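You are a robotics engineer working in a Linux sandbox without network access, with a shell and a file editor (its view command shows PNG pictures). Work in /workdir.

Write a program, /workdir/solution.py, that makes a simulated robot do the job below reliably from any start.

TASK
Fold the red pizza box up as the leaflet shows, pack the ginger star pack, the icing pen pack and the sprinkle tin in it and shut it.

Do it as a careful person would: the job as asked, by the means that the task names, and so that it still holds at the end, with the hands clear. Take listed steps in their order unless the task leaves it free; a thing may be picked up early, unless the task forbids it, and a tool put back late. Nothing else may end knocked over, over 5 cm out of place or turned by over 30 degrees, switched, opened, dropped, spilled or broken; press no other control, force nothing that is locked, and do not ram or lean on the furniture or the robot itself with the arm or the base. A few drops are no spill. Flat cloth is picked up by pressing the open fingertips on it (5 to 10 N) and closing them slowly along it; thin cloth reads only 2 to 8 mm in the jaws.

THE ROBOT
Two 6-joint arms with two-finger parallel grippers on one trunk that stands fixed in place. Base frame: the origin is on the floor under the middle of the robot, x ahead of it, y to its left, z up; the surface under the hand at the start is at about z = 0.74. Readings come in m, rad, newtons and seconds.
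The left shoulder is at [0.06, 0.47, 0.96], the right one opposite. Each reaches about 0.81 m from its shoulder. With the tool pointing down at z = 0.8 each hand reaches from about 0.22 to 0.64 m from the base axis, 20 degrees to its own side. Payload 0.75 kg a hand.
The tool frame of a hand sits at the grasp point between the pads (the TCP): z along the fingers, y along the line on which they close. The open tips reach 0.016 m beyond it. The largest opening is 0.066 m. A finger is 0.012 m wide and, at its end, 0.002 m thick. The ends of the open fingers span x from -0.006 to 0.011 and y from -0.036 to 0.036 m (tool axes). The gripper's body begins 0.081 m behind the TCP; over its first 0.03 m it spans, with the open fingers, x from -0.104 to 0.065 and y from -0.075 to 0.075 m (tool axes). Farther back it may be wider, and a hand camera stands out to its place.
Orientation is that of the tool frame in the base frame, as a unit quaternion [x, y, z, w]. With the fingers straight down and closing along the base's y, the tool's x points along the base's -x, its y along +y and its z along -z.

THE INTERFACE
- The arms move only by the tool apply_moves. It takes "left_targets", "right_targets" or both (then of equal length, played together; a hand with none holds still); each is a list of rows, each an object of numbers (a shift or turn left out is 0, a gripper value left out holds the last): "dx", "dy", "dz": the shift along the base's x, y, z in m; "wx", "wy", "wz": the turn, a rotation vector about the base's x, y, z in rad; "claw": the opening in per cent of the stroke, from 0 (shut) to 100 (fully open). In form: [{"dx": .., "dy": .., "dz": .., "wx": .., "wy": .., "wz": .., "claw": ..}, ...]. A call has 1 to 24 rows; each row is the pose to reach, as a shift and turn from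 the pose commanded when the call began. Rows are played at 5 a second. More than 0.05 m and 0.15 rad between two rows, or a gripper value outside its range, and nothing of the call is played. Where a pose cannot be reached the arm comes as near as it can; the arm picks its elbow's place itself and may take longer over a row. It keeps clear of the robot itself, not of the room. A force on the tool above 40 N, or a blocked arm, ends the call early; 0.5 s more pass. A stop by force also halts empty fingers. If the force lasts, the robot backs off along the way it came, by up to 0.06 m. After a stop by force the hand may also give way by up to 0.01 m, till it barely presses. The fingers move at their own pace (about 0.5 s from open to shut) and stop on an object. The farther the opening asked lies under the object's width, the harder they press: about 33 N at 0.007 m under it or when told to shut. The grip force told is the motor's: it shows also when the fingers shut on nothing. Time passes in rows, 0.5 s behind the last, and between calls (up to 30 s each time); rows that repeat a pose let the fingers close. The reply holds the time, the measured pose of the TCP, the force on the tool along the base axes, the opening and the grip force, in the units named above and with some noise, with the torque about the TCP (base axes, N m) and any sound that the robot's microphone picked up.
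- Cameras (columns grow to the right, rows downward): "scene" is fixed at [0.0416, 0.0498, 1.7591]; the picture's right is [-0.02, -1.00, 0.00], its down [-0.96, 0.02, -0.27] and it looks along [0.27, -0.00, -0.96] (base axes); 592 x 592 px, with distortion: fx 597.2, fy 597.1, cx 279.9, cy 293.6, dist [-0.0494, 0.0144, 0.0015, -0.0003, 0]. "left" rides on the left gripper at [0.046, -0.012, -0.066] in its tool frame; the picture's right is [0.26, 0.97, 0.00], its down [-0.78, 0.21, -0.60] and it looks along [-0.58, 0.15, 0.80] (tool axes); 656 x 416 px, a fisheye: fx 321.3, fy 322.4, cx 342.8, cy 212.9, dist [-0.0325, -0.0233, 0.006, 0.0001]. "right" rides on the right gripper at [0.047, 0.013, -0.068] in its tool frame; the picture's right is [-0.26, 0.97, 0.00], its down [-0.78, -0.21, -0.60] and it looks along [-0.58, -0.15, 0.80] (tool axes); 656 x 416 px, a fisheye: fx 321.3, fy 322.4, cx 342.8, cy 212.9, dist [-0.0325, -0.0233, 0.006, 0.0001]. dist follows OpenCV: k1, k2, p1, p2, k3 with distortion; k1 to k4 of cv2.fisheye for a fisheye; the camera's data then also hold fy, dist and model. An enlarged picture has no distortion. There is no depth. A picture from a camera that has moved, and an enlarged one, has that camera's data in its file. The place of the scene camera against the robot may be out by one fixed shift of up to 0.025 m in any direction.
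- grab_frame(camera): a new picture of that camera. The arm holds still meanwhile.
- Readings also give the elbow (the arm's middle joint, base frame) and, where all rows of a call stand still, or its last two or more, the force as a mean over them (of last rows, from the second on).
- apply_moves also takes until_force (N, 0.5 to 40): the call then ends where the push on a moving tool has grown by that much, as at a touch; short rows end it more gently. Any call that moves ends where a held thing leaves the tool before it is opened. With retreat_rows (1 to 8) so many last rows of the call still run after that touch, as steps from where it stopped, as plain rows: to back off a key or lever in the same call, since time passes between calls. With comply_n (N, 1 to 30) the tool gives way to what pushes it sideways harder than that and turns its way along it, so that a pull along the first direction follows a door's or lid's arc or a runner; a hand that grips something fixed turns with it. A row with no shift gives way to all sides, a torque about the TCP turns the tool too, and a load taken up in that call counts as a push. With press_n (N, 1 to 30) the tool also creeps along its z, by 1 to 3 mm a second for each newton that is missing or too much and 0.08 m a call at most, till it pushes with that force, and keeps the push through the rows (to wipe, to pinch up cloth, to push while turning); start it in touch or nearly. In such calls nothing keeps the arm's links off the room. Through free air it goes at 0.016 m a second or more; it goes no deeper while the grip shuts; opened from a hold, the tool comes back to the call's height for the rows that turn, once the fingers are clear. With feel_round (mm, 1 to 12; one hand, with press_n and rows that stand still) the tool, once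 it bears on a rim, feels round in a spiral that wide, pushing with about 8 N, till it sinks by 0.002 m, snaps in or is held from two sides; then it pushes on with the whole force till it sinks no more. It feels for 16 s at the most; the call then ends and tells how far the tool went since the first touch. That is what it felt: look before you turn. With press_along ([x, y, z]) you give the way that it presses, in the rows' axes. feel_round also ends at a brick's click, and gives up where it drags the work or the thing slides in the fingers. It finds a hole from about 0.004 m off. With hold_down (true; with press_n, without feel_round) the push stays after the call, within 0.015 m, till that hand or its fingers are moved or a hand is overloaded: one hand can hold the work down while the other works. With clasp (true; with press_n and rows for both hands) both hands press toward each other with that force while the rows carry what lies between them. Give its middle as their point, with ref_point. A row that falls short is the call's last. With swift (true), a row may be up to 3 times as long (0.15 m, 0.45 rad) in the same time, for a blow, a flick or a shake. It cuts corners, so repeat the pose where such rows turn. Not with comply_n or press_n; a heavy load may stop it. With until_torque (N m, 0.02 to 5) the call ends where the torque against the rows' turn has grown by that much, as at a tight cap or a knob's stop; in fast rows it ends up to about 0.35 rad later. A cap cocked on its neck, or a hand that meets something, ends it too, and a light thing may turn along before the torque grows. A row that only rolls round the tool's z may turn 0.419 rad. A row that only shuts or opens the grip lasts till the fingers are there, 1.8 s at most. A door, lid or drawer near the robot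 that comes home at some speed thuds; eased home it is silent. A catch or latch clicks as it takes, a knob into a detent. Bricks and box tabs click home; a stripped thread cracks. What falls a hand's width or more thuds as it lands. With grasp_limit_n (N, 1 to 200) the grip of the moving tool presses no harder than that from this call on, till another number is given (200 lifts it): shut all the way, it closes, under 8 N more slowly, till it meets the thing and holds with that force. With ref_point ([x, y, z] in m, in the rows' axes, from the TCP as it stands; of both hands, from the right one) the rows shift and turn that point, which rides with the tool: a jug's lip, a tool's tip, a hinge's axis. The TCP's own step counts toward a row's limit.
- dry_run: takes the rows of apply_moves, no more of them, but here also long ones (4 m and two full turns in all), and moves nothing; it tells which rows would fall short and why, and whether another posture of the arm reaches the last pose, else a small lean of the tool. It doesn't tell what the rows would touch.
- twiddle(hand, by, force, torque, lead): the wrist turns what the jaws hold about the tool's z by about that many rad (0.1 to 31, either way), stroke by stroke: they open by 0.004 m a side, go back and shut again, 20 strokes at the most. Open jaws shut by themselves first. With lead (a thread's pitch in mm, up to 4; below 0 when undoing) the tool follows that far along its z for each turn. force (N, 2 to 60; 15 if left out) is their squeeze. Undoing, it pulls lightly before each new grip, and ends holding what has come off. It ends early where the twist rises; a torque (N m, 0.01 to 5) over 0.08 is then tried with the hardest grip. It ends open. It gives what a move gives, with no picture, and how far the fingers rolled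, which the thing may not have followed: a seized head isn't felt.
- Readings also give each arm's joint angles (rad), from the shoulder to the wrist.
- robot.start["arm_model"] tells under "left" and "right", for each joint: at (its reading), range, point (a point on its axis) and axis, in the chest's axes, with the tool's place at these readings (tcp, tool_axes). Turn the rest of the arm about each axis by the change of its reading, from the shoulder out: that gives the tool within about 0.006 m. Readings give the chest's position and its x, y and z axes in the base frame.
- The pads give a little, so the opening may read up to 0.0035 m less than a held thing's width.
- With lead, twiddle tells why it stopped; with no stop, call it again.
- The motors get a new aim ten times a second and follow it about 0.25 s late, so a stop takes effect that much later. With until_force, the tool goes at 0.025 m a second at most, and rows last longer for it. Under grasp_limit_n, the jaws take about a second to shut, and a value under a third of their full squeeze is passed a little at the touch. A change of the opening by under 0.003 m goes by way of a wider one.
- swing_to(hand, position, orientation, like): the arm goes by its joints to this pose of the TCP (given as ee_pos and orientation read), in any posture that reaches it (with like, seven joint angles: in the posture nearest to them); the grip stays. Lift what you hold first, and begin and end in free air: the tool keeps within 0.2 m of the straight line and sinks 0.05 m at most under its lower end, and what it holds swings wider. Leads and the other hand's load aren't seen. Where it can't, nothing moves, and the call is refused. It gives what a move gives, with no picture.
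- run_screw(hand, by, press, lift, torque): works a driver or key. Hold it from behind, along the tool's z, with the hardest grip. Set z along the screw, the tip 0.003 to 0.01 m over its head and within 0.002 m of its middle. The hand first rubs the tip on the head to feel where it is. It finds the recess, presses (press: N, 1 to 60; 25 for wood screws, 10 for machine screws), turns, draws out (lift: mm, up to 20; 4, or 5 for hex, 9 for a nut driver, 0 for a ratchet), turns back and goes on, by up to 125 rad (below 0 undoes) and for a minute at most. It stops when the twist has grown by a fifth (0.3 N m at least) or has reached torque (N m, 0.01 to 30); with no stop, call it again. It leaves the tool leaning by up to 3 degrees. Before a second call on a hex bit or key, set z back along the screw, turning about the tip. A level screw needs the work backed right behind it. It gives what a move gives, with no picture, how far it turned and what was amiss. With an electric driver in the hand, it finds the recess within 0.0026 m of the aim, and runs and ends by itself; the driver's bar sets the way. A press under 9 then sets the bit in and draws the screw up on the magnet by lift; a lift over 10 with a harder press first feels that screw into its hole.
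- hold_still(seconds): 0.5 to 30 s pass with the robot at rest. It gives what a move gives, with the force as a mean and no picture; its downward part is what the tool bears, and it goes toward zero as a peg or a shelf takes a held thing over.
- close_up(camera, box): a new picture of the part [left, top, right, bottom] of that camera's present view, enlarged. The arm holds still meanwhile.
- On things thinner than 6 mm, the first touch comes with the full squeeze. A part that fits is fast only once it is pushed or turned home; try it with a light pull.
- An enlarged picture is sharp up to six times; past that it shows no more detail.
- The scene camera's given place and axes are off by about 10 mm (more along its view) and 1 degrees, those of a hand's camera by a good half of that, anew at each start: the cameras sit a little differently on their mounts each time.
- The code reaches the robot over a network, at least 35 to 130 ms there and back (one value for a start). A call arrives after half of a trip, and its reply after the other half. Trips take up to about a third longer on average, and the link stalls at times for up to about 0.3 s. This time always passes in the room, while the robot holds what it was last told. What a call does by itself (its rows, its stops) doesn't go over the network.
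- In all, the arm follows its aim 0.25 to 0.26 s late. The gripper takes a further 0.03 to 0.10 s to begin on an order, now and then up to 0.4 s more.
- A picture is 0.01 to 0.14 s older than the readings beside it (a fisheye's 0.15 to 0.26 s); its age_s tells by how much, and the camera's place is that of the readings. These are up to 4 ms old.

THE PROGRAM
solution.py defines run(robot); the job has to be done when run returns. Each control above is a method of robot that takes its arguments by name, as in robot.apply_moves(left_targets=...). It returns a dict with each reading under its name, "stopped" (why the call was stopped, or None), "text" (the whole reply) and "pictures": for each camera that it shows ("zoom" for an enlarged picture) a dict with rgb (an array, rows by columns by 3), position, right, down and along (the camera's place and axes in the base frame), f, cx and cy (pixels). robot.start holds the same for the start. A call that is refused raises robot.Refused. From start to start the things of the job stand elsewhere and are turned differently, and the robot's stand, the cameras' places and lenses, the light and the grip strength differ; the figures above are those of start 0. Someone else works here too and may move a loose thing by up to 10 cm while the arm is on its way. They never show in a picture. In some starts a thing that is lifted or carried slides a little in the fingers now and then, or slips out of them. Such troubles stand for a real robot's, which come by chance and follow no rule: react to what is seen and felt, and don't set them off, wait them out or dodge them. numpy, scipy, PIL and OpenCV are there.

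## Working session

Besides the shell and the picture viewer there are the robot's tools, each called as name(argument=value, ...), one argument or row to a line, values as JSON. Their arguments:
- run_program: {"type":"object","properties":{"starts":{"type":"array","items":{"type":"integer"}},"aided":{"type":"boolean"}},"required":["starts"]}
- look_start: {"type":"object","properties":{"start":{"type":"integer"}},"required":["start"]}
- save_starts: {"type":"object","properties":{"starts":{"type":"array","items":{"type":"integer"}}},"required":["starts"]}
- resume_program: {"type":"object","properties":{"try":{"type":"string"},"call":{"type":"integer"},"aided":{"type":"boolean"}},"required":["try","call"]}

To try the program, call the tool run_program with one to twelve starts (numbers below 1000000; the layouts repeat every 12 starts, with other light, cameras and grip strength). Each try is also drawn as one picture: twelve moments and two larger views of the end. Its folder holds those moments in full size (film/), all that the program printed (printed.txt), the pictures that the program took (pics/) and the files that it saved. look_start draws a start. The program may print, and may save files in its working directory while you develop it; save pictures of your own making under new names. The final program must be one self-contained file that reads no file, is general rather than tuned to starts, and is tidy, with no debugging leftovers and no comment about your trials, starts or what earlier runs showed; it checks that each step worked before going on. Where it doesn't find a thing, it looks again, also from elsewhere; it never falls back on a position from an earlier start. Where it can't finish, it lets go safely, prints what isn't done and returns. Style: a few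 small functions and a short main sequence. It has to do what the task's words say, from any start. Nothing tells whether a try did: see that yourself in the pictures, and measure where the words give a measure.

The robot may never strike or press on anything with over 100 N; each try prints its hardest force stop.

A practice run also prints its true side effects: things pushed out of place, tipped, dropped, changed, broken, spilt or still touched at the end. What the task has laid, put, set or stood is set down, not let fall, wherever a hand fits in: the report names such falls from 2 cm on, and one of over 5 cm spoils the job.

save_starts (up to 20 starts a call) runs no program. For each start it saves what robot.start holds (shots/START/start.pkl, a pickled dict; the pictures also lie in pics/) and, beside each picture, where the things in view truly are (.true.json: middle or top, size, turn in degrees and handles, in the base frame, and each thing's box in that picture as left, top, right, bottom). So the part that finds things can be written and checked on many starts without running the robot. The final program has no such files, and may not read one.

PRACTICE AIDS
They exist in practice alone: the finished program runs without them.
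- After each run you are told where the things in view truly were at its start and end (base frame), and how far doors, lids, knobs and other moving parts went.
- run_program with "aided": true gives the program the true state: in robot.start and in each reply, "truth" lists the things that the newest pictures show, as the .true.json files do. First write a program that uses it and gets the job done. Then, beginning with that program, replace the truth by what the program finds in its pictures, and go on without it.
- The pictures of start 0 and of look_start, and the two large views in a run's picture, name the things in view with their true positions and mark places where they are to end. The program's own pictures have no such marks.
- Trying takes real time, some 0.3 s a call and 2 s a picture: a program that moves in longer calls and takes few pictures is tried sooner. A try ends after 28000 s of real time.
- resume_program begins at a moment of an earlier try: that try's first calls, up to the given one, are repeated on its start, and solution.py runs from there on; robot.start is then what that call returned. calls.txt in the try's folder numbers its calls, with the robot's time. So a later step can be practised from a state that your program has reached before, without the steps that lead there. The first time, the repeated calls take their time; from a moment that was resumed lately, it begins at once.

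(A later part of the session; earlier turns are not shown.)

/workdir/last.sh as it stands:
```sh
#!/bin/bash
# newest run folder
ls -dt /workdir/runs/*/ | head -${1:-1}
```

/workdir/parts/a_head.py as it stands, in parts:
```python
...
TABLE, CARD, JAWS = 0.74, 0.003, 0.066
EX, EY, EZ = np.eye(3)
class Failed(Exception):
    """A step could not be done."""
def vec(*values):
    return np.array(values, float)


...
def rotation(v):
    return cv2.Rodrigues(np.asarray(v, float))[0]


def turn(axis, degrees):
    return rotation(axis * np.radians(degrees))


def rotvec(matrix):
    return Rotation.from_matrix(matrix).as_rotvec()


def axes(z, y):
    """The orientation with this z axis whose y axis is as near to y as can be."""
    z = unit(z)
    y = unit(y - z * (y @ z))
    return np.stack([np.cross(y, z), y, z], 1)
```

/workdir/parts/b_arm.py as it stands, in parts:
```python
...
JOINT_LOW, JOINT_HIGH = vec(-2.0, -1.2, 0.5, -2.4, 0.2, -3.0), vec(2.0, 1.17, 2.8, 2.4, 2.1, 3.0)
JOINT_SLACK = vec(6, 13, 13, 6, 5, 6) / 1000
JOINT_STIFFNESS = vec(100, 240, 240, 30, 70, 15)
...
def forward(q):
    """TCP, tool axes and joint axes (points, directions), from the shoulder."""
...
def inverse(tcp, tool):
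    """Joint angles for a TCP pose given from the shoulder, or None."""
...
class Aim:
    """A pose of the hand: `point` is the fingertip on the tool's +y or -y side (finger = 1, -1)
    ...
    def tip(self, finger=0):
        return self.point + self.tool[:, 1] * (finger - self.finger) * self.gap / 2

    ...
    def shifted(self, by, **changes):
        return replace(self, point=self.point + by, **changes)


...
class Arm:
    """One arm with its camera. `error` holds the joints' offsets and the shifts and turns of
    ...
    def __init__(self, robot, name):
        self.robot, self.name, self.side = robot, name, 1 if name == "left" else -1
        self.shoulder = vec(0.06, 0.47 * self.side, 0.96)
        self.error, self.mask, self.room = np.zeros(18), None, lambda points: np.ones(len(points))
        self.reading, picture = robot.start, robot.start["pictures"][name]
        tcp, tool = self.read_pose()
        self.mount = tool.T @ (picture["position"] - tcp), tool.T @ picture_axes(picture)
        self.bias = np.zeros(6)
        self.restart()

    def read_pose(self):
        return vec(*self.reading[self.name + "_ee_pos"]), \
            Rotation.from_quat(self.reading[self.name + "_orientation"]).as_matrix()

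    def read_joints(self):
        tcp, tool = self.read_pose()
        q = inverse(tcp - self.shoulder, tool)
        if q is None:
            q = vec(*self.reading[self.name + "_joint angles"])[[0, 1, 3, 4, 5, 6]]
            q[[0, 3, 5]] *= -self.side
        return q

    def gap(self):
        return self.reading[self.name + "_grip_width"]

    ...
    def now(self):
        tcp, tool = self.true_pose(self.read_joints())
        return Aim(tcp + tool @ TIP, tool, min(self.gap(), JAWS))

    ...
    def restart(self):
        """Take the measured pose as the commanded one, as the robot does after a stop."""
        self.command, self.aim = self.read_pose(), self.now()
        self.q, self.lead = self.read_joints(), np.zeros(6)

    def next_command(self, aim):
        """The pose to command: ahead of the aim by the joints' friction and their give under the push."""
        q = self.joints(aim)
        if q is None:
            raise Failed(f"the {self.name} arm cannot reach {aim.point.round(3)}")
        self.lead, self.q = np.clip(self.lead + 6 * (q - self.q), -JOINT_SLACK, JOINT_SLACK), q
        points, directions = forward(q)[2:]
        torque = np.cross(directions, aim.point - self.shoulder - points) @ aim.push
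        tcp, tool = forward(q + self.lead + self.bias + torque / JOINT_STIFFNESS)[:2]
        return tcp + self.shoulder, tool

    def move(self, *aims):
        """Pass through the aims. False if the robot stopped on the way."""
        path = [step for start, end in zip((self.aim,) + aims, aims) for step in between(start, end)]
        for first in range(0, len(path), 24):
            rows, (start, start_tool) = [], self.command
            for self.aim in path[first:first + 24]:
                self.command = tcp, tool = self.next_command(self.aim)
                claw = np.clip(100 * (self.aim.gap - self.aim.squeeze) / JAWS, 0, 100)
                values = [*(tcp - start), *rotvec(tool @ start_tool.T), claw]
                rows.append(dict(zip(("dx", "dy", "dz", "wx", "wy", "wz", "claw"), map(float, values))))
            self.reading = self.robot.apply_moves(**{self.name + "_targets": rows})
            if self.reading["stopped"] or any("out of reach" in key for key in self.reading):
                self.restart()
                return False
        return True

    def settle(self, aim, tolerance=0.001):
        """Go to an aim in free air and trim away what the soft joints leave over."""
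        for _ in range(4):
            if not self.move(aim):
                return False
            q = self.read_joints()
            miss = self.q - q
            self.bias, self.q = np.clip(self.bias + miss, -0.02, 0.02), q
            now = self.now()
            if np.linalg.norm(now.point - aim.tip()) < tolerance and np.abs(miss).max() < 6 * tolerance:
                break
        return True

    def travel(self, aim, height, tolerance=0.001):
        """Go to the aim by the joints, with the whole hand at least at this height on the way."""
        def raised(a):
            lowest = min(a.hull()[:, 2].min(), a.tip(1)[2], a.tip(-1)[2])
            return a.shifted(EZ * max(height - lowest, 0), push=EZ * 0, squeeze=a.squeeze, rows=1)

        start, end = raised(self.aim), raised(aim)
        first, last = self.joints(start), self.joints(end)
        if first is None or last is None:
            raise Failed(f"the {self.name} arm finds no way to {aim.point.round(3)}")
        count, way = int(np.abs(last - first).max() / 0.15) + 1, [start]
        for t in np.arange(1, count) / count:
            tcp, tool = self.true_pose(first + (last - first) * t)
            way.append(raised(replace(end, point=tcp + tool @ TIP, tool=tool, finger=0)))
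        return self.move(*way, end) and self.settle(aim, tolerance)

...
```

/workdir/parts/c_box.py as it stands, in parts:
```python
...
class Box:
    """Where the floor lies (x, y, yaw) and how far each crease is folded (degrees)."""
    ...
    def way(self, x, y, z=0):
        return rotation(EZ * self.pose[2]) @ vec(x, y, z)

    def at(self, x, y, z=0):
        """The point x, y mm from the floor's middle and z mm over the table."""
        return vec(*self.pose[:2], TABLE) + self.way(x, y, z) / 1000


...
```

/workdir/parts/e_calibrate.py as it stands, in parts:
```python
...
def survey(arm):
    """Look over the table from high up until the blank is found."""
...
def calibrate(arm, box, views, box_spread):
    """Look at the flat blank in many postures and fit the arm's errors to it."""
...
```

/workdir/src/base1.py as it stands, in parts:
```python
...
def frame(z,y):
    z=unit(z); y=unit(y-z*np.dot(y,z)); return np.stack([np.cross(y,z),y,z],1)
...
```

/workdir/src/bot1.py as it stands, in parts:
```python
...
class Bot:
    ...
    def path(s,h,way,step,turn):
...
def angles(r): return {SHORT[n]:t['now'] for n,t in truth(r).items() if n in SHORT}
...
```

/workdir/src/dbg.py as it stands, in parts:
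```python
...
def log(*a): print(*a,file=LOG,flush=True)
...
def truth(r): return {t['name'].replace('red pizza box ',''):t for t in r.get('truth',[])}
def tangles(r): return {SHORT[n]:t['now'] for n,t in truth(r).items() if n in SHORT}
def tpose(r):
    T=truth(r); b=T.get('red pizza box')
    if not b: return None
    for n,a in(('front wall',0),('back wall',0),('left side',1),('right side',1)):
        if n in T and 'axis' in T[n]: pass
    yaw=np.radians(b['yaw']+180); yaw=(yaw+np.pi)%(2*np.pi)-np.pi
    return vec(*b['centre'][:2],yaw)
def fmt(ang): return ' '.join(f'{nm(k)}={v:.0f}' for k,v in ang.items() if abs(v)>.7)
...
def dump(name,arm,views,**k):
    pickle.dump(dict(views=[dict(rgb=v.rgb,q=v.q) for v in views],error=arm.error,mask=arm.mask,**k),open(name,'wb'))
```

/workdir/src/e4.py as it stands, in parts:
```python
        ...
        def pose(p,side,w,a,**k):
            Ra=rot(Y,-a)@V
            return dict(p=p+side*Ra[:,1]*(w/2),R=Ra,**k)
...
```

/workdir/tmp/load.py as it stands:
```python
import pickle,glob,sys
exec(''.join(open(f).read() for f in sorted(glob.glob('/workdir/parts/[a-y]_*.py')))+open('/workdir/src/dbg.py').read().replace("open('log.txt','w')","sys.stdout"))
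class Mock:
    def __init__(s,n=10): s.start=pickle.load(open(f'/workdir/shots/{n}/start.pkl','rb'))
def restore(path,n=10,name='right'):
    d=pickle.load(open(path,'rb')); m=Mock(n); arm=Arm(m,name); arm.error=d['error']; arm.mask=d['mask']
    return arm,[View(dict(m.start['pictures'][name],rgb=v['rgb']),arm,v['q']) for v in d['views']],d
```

run_program(
  starts=[10],
  aided=true,
)

```text
start 10: the program ran to its end; ended at 233 s after 129 calls; force stops 0; side effects: none; picture: runs/022_start10/film.png
truly, at the start (base frame, m): red pizza box middle [0.398, -0.049, 0.741], turned -174.0 degrees; ginger star pack middle [0.539, 0.25, 0.753], turned 175.0 degrees; red pizza box inside top [0.398, -0.05, 0.743], turned -174.0 degrees; icing pen pack middle [0.408, 0.267, 0.75], turned -91.0 degrees; sprinkle tin middle [0.32, 0.227, 0.753], turned 15.0 degrees; red pizza box right side middle [0.291, -0.06, 0.741], turned to -0.0 degrees (shut 90.0, open 0.0); red pizza box front wall middle [0.387, 0.064, 0.741], turned to -0.0 degrees (shut 90.0, open 0.0); red pizza box right front ear middle [0.279, 0.052, 0.741], turned to -0.0 degrees (shut 90.0, open 0.0); red pizza box back wall middle [0.41, -0.161, 0.741], turned to -0.0 degrees (shut 90.0, open 0.0); red pizza box right back ear middle [0.302, -0.172, 0.741], turned to 0.0 degrees (shut 90.0, open 0.0); red pizza box wall top middle [0.384, 0.094, 0.741], turned to -0.0 degrees (shut 90.0, open 0.0); red pizza box left side middle [0.506, -0.038, 0.741], turned to -0.0 degrees (shut 90.0, open 0.0); red pizza box inner wall middle [0.381, 0.123, 0.741], turned to -0.0 degrees (shut 90.0, open 0.0); red pizza box left front ear middle [0.494, 0.074, 0.741], turned to -0.0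 degrees (shut 90.0, open 0.0); red pizza box left back ear middle [0.517, -0.15, 0.741], turned to 0.0 degrees (shut 90.0, open 0.0); red pizza box lid middle [0.421, -0.269, 0.741], turned to 0.0 degrees (shut 90.0, open 0.0)
truly, at the end (base frame, m): red pizza box middle [0.398, -0.049, 0.741], turned -174.0 degrees; ginger star pack middle [0.539, 0.25, 0.753], turned 175.0 degrees; red pizza box inside top [0.398, -0.05, 0.743], turned -174.0 degrees; icing pen pack middle [0.408, 0.267, 0.75], turned -91.0 degrees; sprinkle tin middle [0.32, 0.227, 0.753], turned 15.0 degrees; red pizza box lid middle [0.421, -0.269, 0.741], turned to 0.0 degrees (shut 90.0, open 0.0); red pizza box lid flap middle [0.431, -0.372, 0.741], turned to 0.0 degrees (shut 90.0, open 0.0); red pizza box left lid wing middle [0.518, -0.262, 0.741], turned to 0.0 degrees (shut 90.0, open 0.0); red pizza box right lid wing middle [0.324, -0.282, 0.741], turned to 0.0 degrees (shut 90.0, open 0.0); red pizza box back wall middle [0.41, -0.161, 0.741], turned to -0.0 degrees (shut 90.0, open 0.0); red pizza box left back ear middle [0.517, -0.15, 0.741], turned to 0.0 degrees (shut 90.0, open 0.0); red pizza box right back ear middle [0.302, -0.172, 0.741], turned to 0.0 degrees (shut 90.0, open 0.0); red pizza box left side middle [0.506, -0.038, 0.741], turned to -0.0 degrees (shut 90.0, open 0.0); red pizza box right side middle [0.291, -0.06, 0.741], turned to -0.0 degrees (shut 90.0, open 0.0); red pizza box front wall middle [0.387, 0.064, 0.741], turned to -0.0 degrees (shut 90.0, open 0.0); red pizza box left front ear middle [0.494, 0.074, 0.741], turned to -0.0 degrees (shut 90.0, open 0.0)
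truly, parts that move: red pizza box right side turns from 90 (shut) to 0 (open) degrees: -0 at the start, -0 to -0 on the way, -0 at the end; red pizza box front wall turns from 90 (shut) to 0 (open) degrees: -0 at the start, -0 to -0 on the way, -0 at the end; red pizza box right front ear turns from 90 (shut) to 0 (open) degrees: -0 at the start, -0 to -0 on the way, -0 at the end; red pizza box back wall turns from 90 (shut) to 0 (open) degrees: -0 at the start, -0 to -0 on the way, -0 at the end; red pizza box right back ear turns from 90 (shut) to 0 (open) degrees: 0 at the start, 0 to 0 on the way, 0 at the end; red pizza box wall top turns from 90 (shut) to 0 (open) degrees: -0 at the start, -0 to -0 on the way, -0 at the end; red pizza box left side turns from 90 (shut) to 0 (open) degrees: -0 at the start, -0 to -0 on the way, -0 at the end; red pizza box inner wall turns from 90 (shut) to 0 (open) degrees: -0 at the start, -0 to -0 on the way, -0 at the end
```

```bash
cd /workdir; cat > tmp/fr.py <<'EOF'
exec(open('/workdir/tmp/load.py').read())
from scipy.optimize import least_squares
D=pickle.load(open(sys.argv[1]+'/D.pkl','rb')); arm=Arm(Mock(),'right')
print('first',(D[0]['meas']-D[0]['q'])*1e3, arm.read_pose()[0], rotvec(arm.read_pose()[1].T@axes(-EZ,EY)))
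D=D[1:]
def grav(q):
    tcp,tool,P,A_=forward(q)
    ms=[(0,P[2]*.7,2),(1,(P[2]+P[3])/2,3),(2,P[3]+tool[:,2]*.09,6),(3,None,6)]
    G=np.zeros((4,6))
    for k,c,n in ms[:3]: G[k,:n]=(np.cross(A_,c-P)@-EZ)[:n]*9.81
    G[3]=np.cross(A_,tool[:,0]*.02)@-EZ*9.81
    return G/JOINT_STIFFNESS
G=np.array([grav(d['q']) for d in D]); L=np.array([d['lead']/JOINT_SLACK for d in D]); full=abs(L)>.99
def res(x,use):
    out=[]
    for d,g,l in zip(D,G,L):
        qc=inverse(d['cmd'][0]-arm.shoulder+x[:3]*use[0],d['cmd'][1]@rotation(x[3:6]*use[0]))
        out.append(d['meas']-(qc-x[6:12]*l+use[1]*x[12:16]@g+use[2]*x[16:22]))
    return np.array(out)
for use in((0,0,0),(1,0,0),(0,1,0),(1,1,0),(1,1,1)):
    o=least_squares(lambda x: np.r_[res(x,use)[full]*1e3,x*.1],np.zeros(22),loss='soft_l1',f_scale=2); r=res(o.x,use)
    print(use,'rms',np.array([np.sqrt((r[full[:,j],j]**2).mean()) for j in range(6)]).round(4)*1e3,'off',(o.x[:6]*1e3).round(1),'slack',(o.x[6:12]*1e3).round(1),'m',o.x[12:16].round(2),(o.x[16:]*1e3).round(1))
print((r[:16]*1e3).round(1))
EOF
python3 tmp/fr.py $(./last.sh)
```

```text
first [ 0.  0.  0.  0. -0.  0.] [ 0.349  -0.0386  0.9694] [-0.018 -0.014  0.008]
(0, 0, 0) rms [10.5 16.5 25.3 24.8 49.6 26.5] off [0. 0. 0. 0. 0. 0.] slack [ 8.1  6.6  9.3  5.8 14.2  6.5] m [0. 0. 0. 0.] [0. 0. 0. 0. 0. 0.]Traceback (most recent call last):
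  File "/workdir/tmp/fr.py", line 21, in <module>
    o=least_squares(lambda x: np.r_[res(x,use)[full]*1e3,x*.1],np.zeros(22),loss='soft_l1',f_scale=2); r=res(o.x,use)
    return func(*args, **kwargs)
    result = trf(vector_fun.fun, vector_fun.jac, x0, f0, J0, lb, ub, ftol, xtol,
                 gtol, max_nfev, x_scale, loss_function, tr_solver,
                 tr_options.copy(), verbose, callback=callback_wrapped)
    return trf_no_bounds(
        fun, jac, x0, f0, J0, ftol, xtol, gtol, max_nfev, x_scale,
        loss_function, tr_solver, tr_options, verbose, callback=callback)
    f_new = fun(x_new)
    self._update_fun()
    ~~~~~~~~~~~~~~~~^^
    self.f = self.fun_wrapped(xp_copy(self.x))
             ~~~~~~~~~~~~~~~~^^^^^^^^^^^^^^^^^
    return np.atleast_1d(self.fun(x))
                         ~~~~~~~~^^^
    return self.f(x, *self.args, **self.kwargs)
           ~~~~~~^^^^^^^^^^^^^^^^^^^^^^^^^^^^^^
  File "/workdir/tmp/fr.py", line 21, in <lambda>
    o=least_squares(lambda x: np.r_[res(x,use)[full]*1e3,x*.1],np.zeros(22),loss='soft_l1',f_scale=2); r=res(o.x,use)
                                    ~~~^^^^^^^
  File "/workdir/tmp/fr.py", line 18, in res
    out.append(d['meas']-(qc-x[6:12]*l+use[1]*x[12:16]@g+use[2]*x[16:22]))
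                          ~~^~~~~~~~~~
TypeError: unsupported operand type(s) for -: 'NoneType' and 'float'
```

```bash
cd /workdir; sed -i 's/np.zeros(22),loss/np.zeros(22),x_scale=.002,loss/' tmp/fr.py; python3 tmp/fr.py $(./last.sh) 2>&1 | tail -22
```

```text
first [ 0.  0.  0.  0. -0.  0.] [ 0.349  -0.0386  0.9694] [-0.018 -0.014  0.008]
(0, 0, 0) rms [10.5 16.5 25.3 24.8 49.6 26.5] off [0. 0. 0. 0. 0. 0.] slack [ 8.1  6.6  9.3  5.8 14.2  6.5] m [0. 0. 0. 0.] [0. 0. 0. 0. 0. 0.]
(1, 0, 0) rms [ 2.3 14.2  6.5  4.6  4.7  5.4] off [  0.8   1.   10.4 -23.8 -13.1   0. ] slack [ 5.4 13.3  7.9  3.3  3.1  4.7] m [0. 0. 0. 0.] [0. 0. 0. 0. 0. 0.]
(0, 1, 0) rms [10.5 10.8 15.5 21.8 51.1 27.6] off [0. 0. 0. 0. 0. 0.] slack [ 8.1 10.9  7.9  7.7 16.7  4.4] m [14.27 -5.08  0.35  1.3 ] [0. 0. 0. 0. 0. 0.]
(1, 1, 0) rms [2.2 3.1 3.1 3.2 3.2 4.4] off [  1.    1.   12.  -23.1 -15.1  -0.1] slack [ 5.3 10.9  8.5  2.9  2.8  4.7] m [ 0.51  0.82  0.32 -0.21] [0. 0. 0. 0. 0. 0.]
(1, 1, 1) rms [2.3 3.1 3.1 3.2 3.2 4.4] off [  0.9   1.1  11.6 -23.  -14.8  18.3] slack [ 5.3 10.9  8.5  2.9  2.9  4.7] m [ 0.7   0.7   0.37 -0.26] [ -0.6  -0.6  -0.6   0.4   1.6 -18.8]
[[ 1.1 -4.4  6.1  2.2 -6.9  3.4]
 [ 0.9 -3.1  0.4 -1.1 -0.3  0.8]
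 [-2.5  2.8 -2.2  2.9  0.4 -0.4]
 [ 0.8  0.6 -1.5 -2.7  1.7  4.8]
 [ 3.1 -4.7  6.2 -5.2 -3.4  1.6]
 [ 4.1 -1.7  2.9 -8.7 -4.4 13.6]
 [ 0.8  0.3  4.8  4.2 -7.9 -2.4]
 [-4.2  2.6 -0.7  5.7  1.4 -8.9]
 [ 1.1 -1.5 -2.1 -1.5  1.6  2. ]
 [ 3.6  0.2 -2.4 -3.7  2.5  1.1]
 [-1.6  6.  -1.7  2.8 -0.8  0.2]
 [ 0.9 -2.3  3.6 -2.7 -3.   0.6]
 [ 5.  -1.6  5.1 -1.9 -6.8  7.1]
 [ 4.2  0.5 -1.7  4.   6.6 -1.2]
 [-1.6 -1.5  2.6 -0.   0.3 -0.6]
 [-1.6  2.3 -3.   1.8  3.1 -9.1]]
```

```bash
cd /workdir
python3 - <<'EOF'
s=open('parts/b_arm.py').read()
s=s.replace("JOINT_SLACK = vec(6, 13, 13, 6, 5, 6) / 1000","JOINT_SLACK = vec(5.3, 11, 8.5, 3, 3, 4.7) / 1000")
s=s.replace('''        self.bias = np.zeros(6)
        self.restart()
''','''        self.restart()
        self.command = self.command_for(self.aim)
''')
a=s.index("    def next_command"); b=s.index("    def move(")
s=s[:a]+'''    def command_for(self, aim):
        """The pose to command: ahead of the joints by their friction and their give under weight and push."""
        tcp, _, points, directions = forward(self.q)
        torque = np.cross(directions, aim.point - self.shoulder - points) @ aim.push
        for place, weight, joints in ((points[2], 7.5, 2), (points[3], 5.8, 3), (tcp, 1.4, 6)):
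            torque[:joints] += weight * np.cross(directions, place - points)[:joints, 2]
        tcp, tool = forward(self.q + self.lead + torque / JOINT_STIFFNESS)[:2]
        return tcp + self.shoulder, tool

    def advance(self, aim):
        q = self.joints(aim)
        if q is None:
            raise Failed(f"the {self.name} arm cannot reach {aim.point.round(3)}")
        self.lead = np.clip(self.lead + 6 * (q - self.q), -JOINT_SLACK, JOINT_SLACK)
        self.aim, self.q = aim, q
        self.command = self.command_for(aim)

'''+s[b:]
s=s.replace('''            for self.aim in path[first:first + 24]:
                self.command = tcp, tool = self.next_command(self.aim)
                claw = np.clip(100 * (self.aim.gap - self.aim.squeeze) / JAWS, 0, 100)
''','''            for aim in path[first:first + 24]:
                self.advance(aim)
                (tcp, tool), claw = self.command, np.clip(100 * (aim.gap - aim.squeeze) / JAWS, 0, 100)
''')
a=s.index("    def settle"); b=s.index("    def travel(")
s=s[:a]+'''    def settle(self, aim, tolerance=0.001):
        """Go to an aim in free air and trim away what the soft joints leave over."""
        for _ in range(5):
            if not self.move(aim):
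                return False
            miss = self.q - self.read_joints()
            self.q -= miss
            self.command = self.command_for(aim)
            if np.linalg.norm(self.now().point - aim.tip()) < tolerance and np.abs(miss).max() < 6 * tolerance:
                break
            self.lead = np.where(np.abs(miss) > 0.001, np.sign(miss) * JOINT_SLACK, self.lead)
        return True

'''+s[b:]
open('parts/b_arm.py','w').write(s)
EOF
cat >> src/dbg.py <<'EOF'
import os
class Rig:
    """Calibrated right arm plus the true box state mapped into its frame."""
    def __init__(s,robot,name):
        s.robot=robot; s.arm=Arm(robot,'right'); f=f'/workdir/tmp/rig_{name}.pkl'
        if os.path.exists(f): d=pickle.load(open(f,'rb'))
        else:
            box,views=survey(s.arm); calibrate(s.arm,box,views,.006)
            d=dict(error=s.arm.error,mask=s.arm.mask,pose=box.pose,true=tpose(robot.start)); dump('cal.pkl',s.arm,views,pose=box.pose); pickle.dump(d,open('rig.pkl','wb'))
            log('cal',box.pose,d['true'],(s.arm.error*1e3).round(1))
        s.arm.error,s.arm.mask=d['error'],d['mask']; s.arm.aim=s.arm.now(); s.d=d; s.box=Box(d['pose'].copy()); s.true(robot.start)
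    def true(s,r=None):
        r=r or s.robot.grab_frame(camera='scene'); T=truth(r); d=s.d
        s.box.angles.update(tangles(r)); p=tpose(r)
        if p is not None:
            if 'front wall' in T and 'back wall' in T:
                v=np.array(T['front wall']['pivot'])-T['back wall']['pivot']; p[2]=(p[2]+2*np.arctan2(-v[0],v[1]))/3
            dy=d['pose'][2]-d['true'][2]; s.box.pose=np.r_[d['pose'][:2]+rotation(EZ*dy)[:2,:2]@(p[:2]-d['true'][:2]),p[2]+dy]; s.tilt=T['red pizza box'].get('tilt')
        return s.box
    def local(s,P): return ((P-s.box.at(0,0))@rotation(EZ*s.box.pose[2])*1e3).round(1)
    def show(s,tag='',look=True):
        if look: s.true()
        a=s.arm; n=a.now(); r=a.reading
        log(tag,'|',s.box.pose.round(3),s.tilt or '',fmt(s.box.angles),'| tips',s.local(n.tip(1)),s.local(n.tip(-1)),'err',((n.point-a.aim.tip())*1e3).round(1),'w %.1f G %.0f'%(a.gap()*1e3,r[a.name+'_gripper_force']),[(k,r[k]) for k in r if 'hand' in k or 'sound' in k or 'heard' in k] or '')
EOF
cat > src/x3.py <<'EOF'
def run(robot):
    g=Rig(robot,'10'); arm=g.arm
    def trial(gap,a0,F,plan,y=-30):
        box=g.true(); X,Y=box.way(1,0),box.way(0,1); V=axes(-EZ+Y*.3,-X)
        T=lambda a: turn(Y,-a)@V
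        start=Aim(box.at(-(134.7+gap)*0+134.7+gap,y,8),T(a0),finger=-1)
        arm.travel(start,TABLE+.03); g.show('above',False)
        arm.move(start.shifted(-EZ*.007,rows=3),start.shifted(-EZ*.007,push=-EZ*F,rows=3)); g.show('press')
        pi=arm.now().tip(1)
        for seg in plan:
            arm.move(*[Aim(pi+X*x/1e3,T(a),(w+2.5)/1e3,1,-EZ*F,.0025,n) for x,w,a,n in seg]); g.show(seg)
        arm.move(replace(arm.aim,push=EZ*0,squeeze=0,rows=1),arm.aim.shifted(EZ*.01,gap=JAWS,squeeze=0,push=EZ*0,rows=2))
    box=g.true(); a=Aim(box.at(0,-110,10),axes(-EZ,box.way(-1,0))); arm.travel(a,TABLE+.05)
    a=a.shifted(-EZ*.006,push=-EZ*10); arm.move(a); arm.move(a.shifted(vec(-.02,-.15,0),rows=16)); arm.move(arm.aim.shifted(EZ*.02,push=EZ*0)); g.show('dragged')
    for gap,a0,F in((3,-3,20),(3,-5,20),(3,-3,20),(3,-5,20)):
        trial(gap,a0,F,[[(1,57,a0,5)],[(4,52,10,5)]])
EOF
./mk.sh src/x3.py
```

```text
(no output)
```

run_program(
  starts=[10],
  aided=true,
)

```text
start 10: the program ran to its end; ended at 121 s after 99 calls; force stops 0; side effects: none; picture: runs/023_start10/film.png
truly, at the start (base frame, m): red pizza box middle [0.398, -0.049, 0.741], turned -174.0 degrees; ginger star pack middle [0.539, 0.25, 0.753], turned 175.0 degrees; red pizza box inside top [0.398, -0.05, 0.743], turned -174.0 degrees; icing pen pack middle [0.408, 0.267, 0.75], turned -91.0 degrees; sprinkle tin middle [0.32, 0.227, 0.753], turned 15.0 degrees; red pizza box right side middle [0.291, -0.06, 0.741], turned to -0.0 degrees (shut 90.0, open 0.0); red pizza box front wall middle [0.387, 0.064, 0.741], turned to -0.0 degrees (shut 90.0, open 0.0); red pizza box right front ear middle [0.279, 0.052, 0.741], turned to -0.0 degrees (shut 90.0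, open 0.0); red pizza box back wall middle [0.41, -0.161, 0.741], turned to -0.0 degrees (shut 90.0, open 0.0); red pizza box right back ear middle [0.302, -0.172, 0.741], turned to 0.0 degrees (shut 90.0, open 0.0); red pizza box wall top middle [0.384, 0.094, 0.741], turned to -0.0 degrees (shut 90.0, open 0.0); red pizza box left side middle [0.506, -0.038, 0.741], turned to -0.0 degrees (shut 90.0, open 0.0); red pizza box inner wall middle [0.381, 0.123, 0.741], turned to -0.0 degrees (shut 90.0, open 0.0); red pizza box left front ear middle [0.494, 0.074, 0.741], turned to -0.0 degrees (shut 90.0, open 0.0); red pizza box left back ear middle [0.517, -0.15, 0.741], turned to 0.0 degrees (shut 90.0, open 0.0); red pizza box lid middle [0.421, -0.269, 0.741], turned to 0.0 degrees (shut 90.0, open 0.0)
truly, at the end (base frame, m): red pizza box middle [0.367, -0.17, 0.742], turned -175.0 degrees; ginger star pack middle [0.539, 0.25, 0.753], turned 175.0 degrees; red pizza box inside top [0.368, -0.172, 0.743], turned -175.0 degrees; icing pen pack middle [0.408, 0.267, 0.75], turned -91.0 degrees; sprinkle tin middle [0.32, 0.227, 0.753], turned 15.0 degrees; red pizza box left side middle [0.475, -0.16, 0.742], turned to 0.4 degrees (shut 90.0, open 0.0); red pizza box left back ear middle [0.485, -0.272, 0.742], turned to 0.1 degrees (shut 90.0, open 0.0); red pizza box back wall middle [0.378, -0.283, 0.742], turned to -0.0 degrees (shut 90.0, open 0.0); red pizza box left front ear middle [0.465, -0.048, 0.742], turned to 0.3 degrees (shut 90.0, open 0.0); red pizza box front wall middle [0.357, -0.057, 0.742], turned to 0.2 degrees (shut 90.0, open 0.0); red pizza box left lid wing middle [0.485, -0.385, 0.742], turned to 0.2 degrees (shut 90.0, open 0.0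); red pizza box wall top middle [0.354, -0.027, 0.742], turned to 0.0 degrees (shut 90.0, open 0.0); red pizza box lid middle [0.388, -0.39, 0.741], turned to 0.0 degrees (shut 90.0, open 0.0); red pizza box right side middle [0.26, -0.18, 0.742], turned to 0.2 degrees (shut 90.0, open 0.0); red pizza box right back ear middle [0.27, -0.292, 0.742], turned to 0.1 degrees (shut 90.0, open 0.0); red pizza box inner wall middle [0.352, 0.002, 0.742], turned to -0.0 degrees (shut 90.0, open 0.0)
truly, parts that move: red pizza box right side turns from 90 (shut) to 0 (open) degrees: -0 at the start, -0 to 0.2 on the way, 0.2 at the end; red pizza box front wall turns from 90 (shut) to 0 (open) degrees: -0 at the start, -0 to 0.3 on the way, 0.2 at the end; red pizza box right front ear turns from 90 (shut) to 0 (open) degrees: -0 at the start, -0 to -0 on the way, 0 at the end; red pizza box back wall turns from 90 (shut) to 0 (open) degrees: -0 at the start, -0 to 0.2 on the way, -0 at the end; red pizza box right back ear turns from 90 (shut) to 0 (open) degrees: 0 at the start, 0 to 0.1 on the way, 0.1 at the end; red pizza box wall top turns from 90 (shut) to 0 (open) degrees: -0 at the start, -0 to -0 on the way, 0 at the end; red pizza box left side turns from 90 (shut) to 0 (open) degrees: -0 at the start, -0 to 0.9 on the way, 0.4 at the end; red pizza box inner wall turns from 90 (shut) to 0 (open) degrees: -0 at the start, -0 to -0 on the way, -0 at the end
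```

```bash
cd /workdir; D=$(./last.sh); cat $D/log.txt; cp $D/rig.pkl tmp/rig_10.pkl
```

```text
cal [ 0.3923 -0.0493  0.0995] [ 0.398  -0.049   0.1047] [ -1.5   0.5   7.4  -3.2  30.9 -30.4   0.2  -0.1   0.7   0.3  -4.7  -0.5  -7.8  -2.1   0.3  -8.8  -2.9  -9.4]
dragged | [ 0.383 -0.164  0.068]   | tips [ -43.4 -147.9   24.1] [  22.6 -145.8   23.9] err [-0.8 -2.7 -0. ] w 66.2 G 0 
above | [ 0.383 -0.164  0.068]   | tips [ 72.3 -29.9  12. ] [138.2 -29.9   8.7] err [0.5 0.1 0.6] w 66.2 G 0 
press | [ 0.383 -0.164  0.068]   | tips [ 73.  -29.5   4.6] [138.4 -29.1   1.4] err [0.9 0.8 0.3] w 65.5 G 0 
[(1, 57, -3, 5)] | [ 0.385 -0.164  0.068]   | tips [ 73.5 -30.2   3.9] [134.4 -29.1   1.7] err [ 2.2 -0.2 -0.2] w 60.9 G 6 
[(4, 52, 10, 5)] | [ 0.382 -0.165  0.068]   | tips [ 79.4 -30.7   4.2] [129.3 -29.6  13.1] err [-0.5 -1.7 -0.7] w 50.8 G 0 
above | [ 0.379 -0.165  0.068]   | tips [ 70.2 -30.2  12.9] [135.9 -30.1   6.7] err [-1.8 -0.2 -1.1] w 66.2 G 0 
press | [ 0.379 -0.165  0.068]   | tips [ 74.8 -30.2   6.7] [140.  -30.    1.5] err [2.5 0.1 0.2] w 65.4 G 0 
[(1, 57, -5, 5)] | [ 0.379 -0.165  0.068]   | tips [ 82.7 -31.9   4.2] [139.5 -30.1   1.3] err [ 5.8 -0.4 -1.4] w 56.9 G 0 
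[(4, 52, 10, 5)] | [ 0.377 -0.167  0.068]   | tips [ 81.5 -32.4   4. ] [131.7 -31.   13.5] err [-0.9 -3.4 -2.8] w 51.1 G 0 
above | [ 0.371 -0.167  0.078]   | tips [ 71.9 -29.6   9.9] [137.4 -29.9   6.5] err [-0.1  0.2 -1.5] w 65.6 G 0 
press | [ 0.371 -0.167  0.078]   | tips [ 74.1 -30.6   4.3] [139.  -30.3   1.3] err [ 1.8 -0.3  0.1] w 65.0 G 0 
[(1, 57, -3, 5)] | [ 0.374 -0.168  0.078]   | tips [ 74.2 -30.7   3.7] [134.7 -29.1   1.4] err [ 2.6 -0.4 -0.2] w 60.5 G 10 
[(4, 52, 10, 5)] | [ 0.37  -0.169  0.078]  side+=1 | tips [ 81.7 -30.9   4.1] [131.9 -29.6  13.4] err [ 0.8 -1.5 -0.3] w 51.1 G 0 
above | [ 0.365 -0.169  0.085]  side+=1 | tips [ 72.5 -30.3  13.5] [138.1 -30.2   7.8] err [ 0.5 -0.2 -0.2] w 65.8 G 0 
press | [ 0.365 -0.169  0.085]  side+=1 | tips [ 72.5 -30.9   7. ] [137.3 -30.6   1.2] err [ 0.1 -0.8  0.2] w 65.1 G 0 
[(1, 57, -5, 5)] | [ 0.365 -0.169  0.085]  side+=1 | tips [ 79.  -33.3   4.7] [136.8 -31.2   1.5] err [ 4.8 -0.9 -1.3] w 57.9 G 1 
[(4, 52, 10, 5)] | [ 0.364 -0.17   0.086]   | tips [ 76.1 -32.9   3.9] [126.9 -31.7  12.9] err [-2.7 -2.5 -3.4] w 51.6 G 0 
```

```bash
cd /workdir && wc -l parts/*.py src/dbg.py src/x3.py && cat mk.sh last.sh
```

```text
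   45 parts/a_head.py
  202 parts/b_arm.py
   89 parts/c_box.py
   97 parts/d_see.py
  109 parts/e_calibrate.py
   49 src/dbg.py
   16 src/x3.py
  607 total
#!/bin/bash
# ./mk.sh            final program
# ./mk.sh exp.py     parts + debugging helpers + experiment
cd /workdir
if [ -z "$1" ]; then cat parts/[a-z]_*.py > solution.py; else cat parts/[a-y]_*.py src/dbg.py "$1" > solution.py; fi
#!/bin/bash
# newest run folder
ls -dt /workdir/runs/*/ | head -${1:-1}
```

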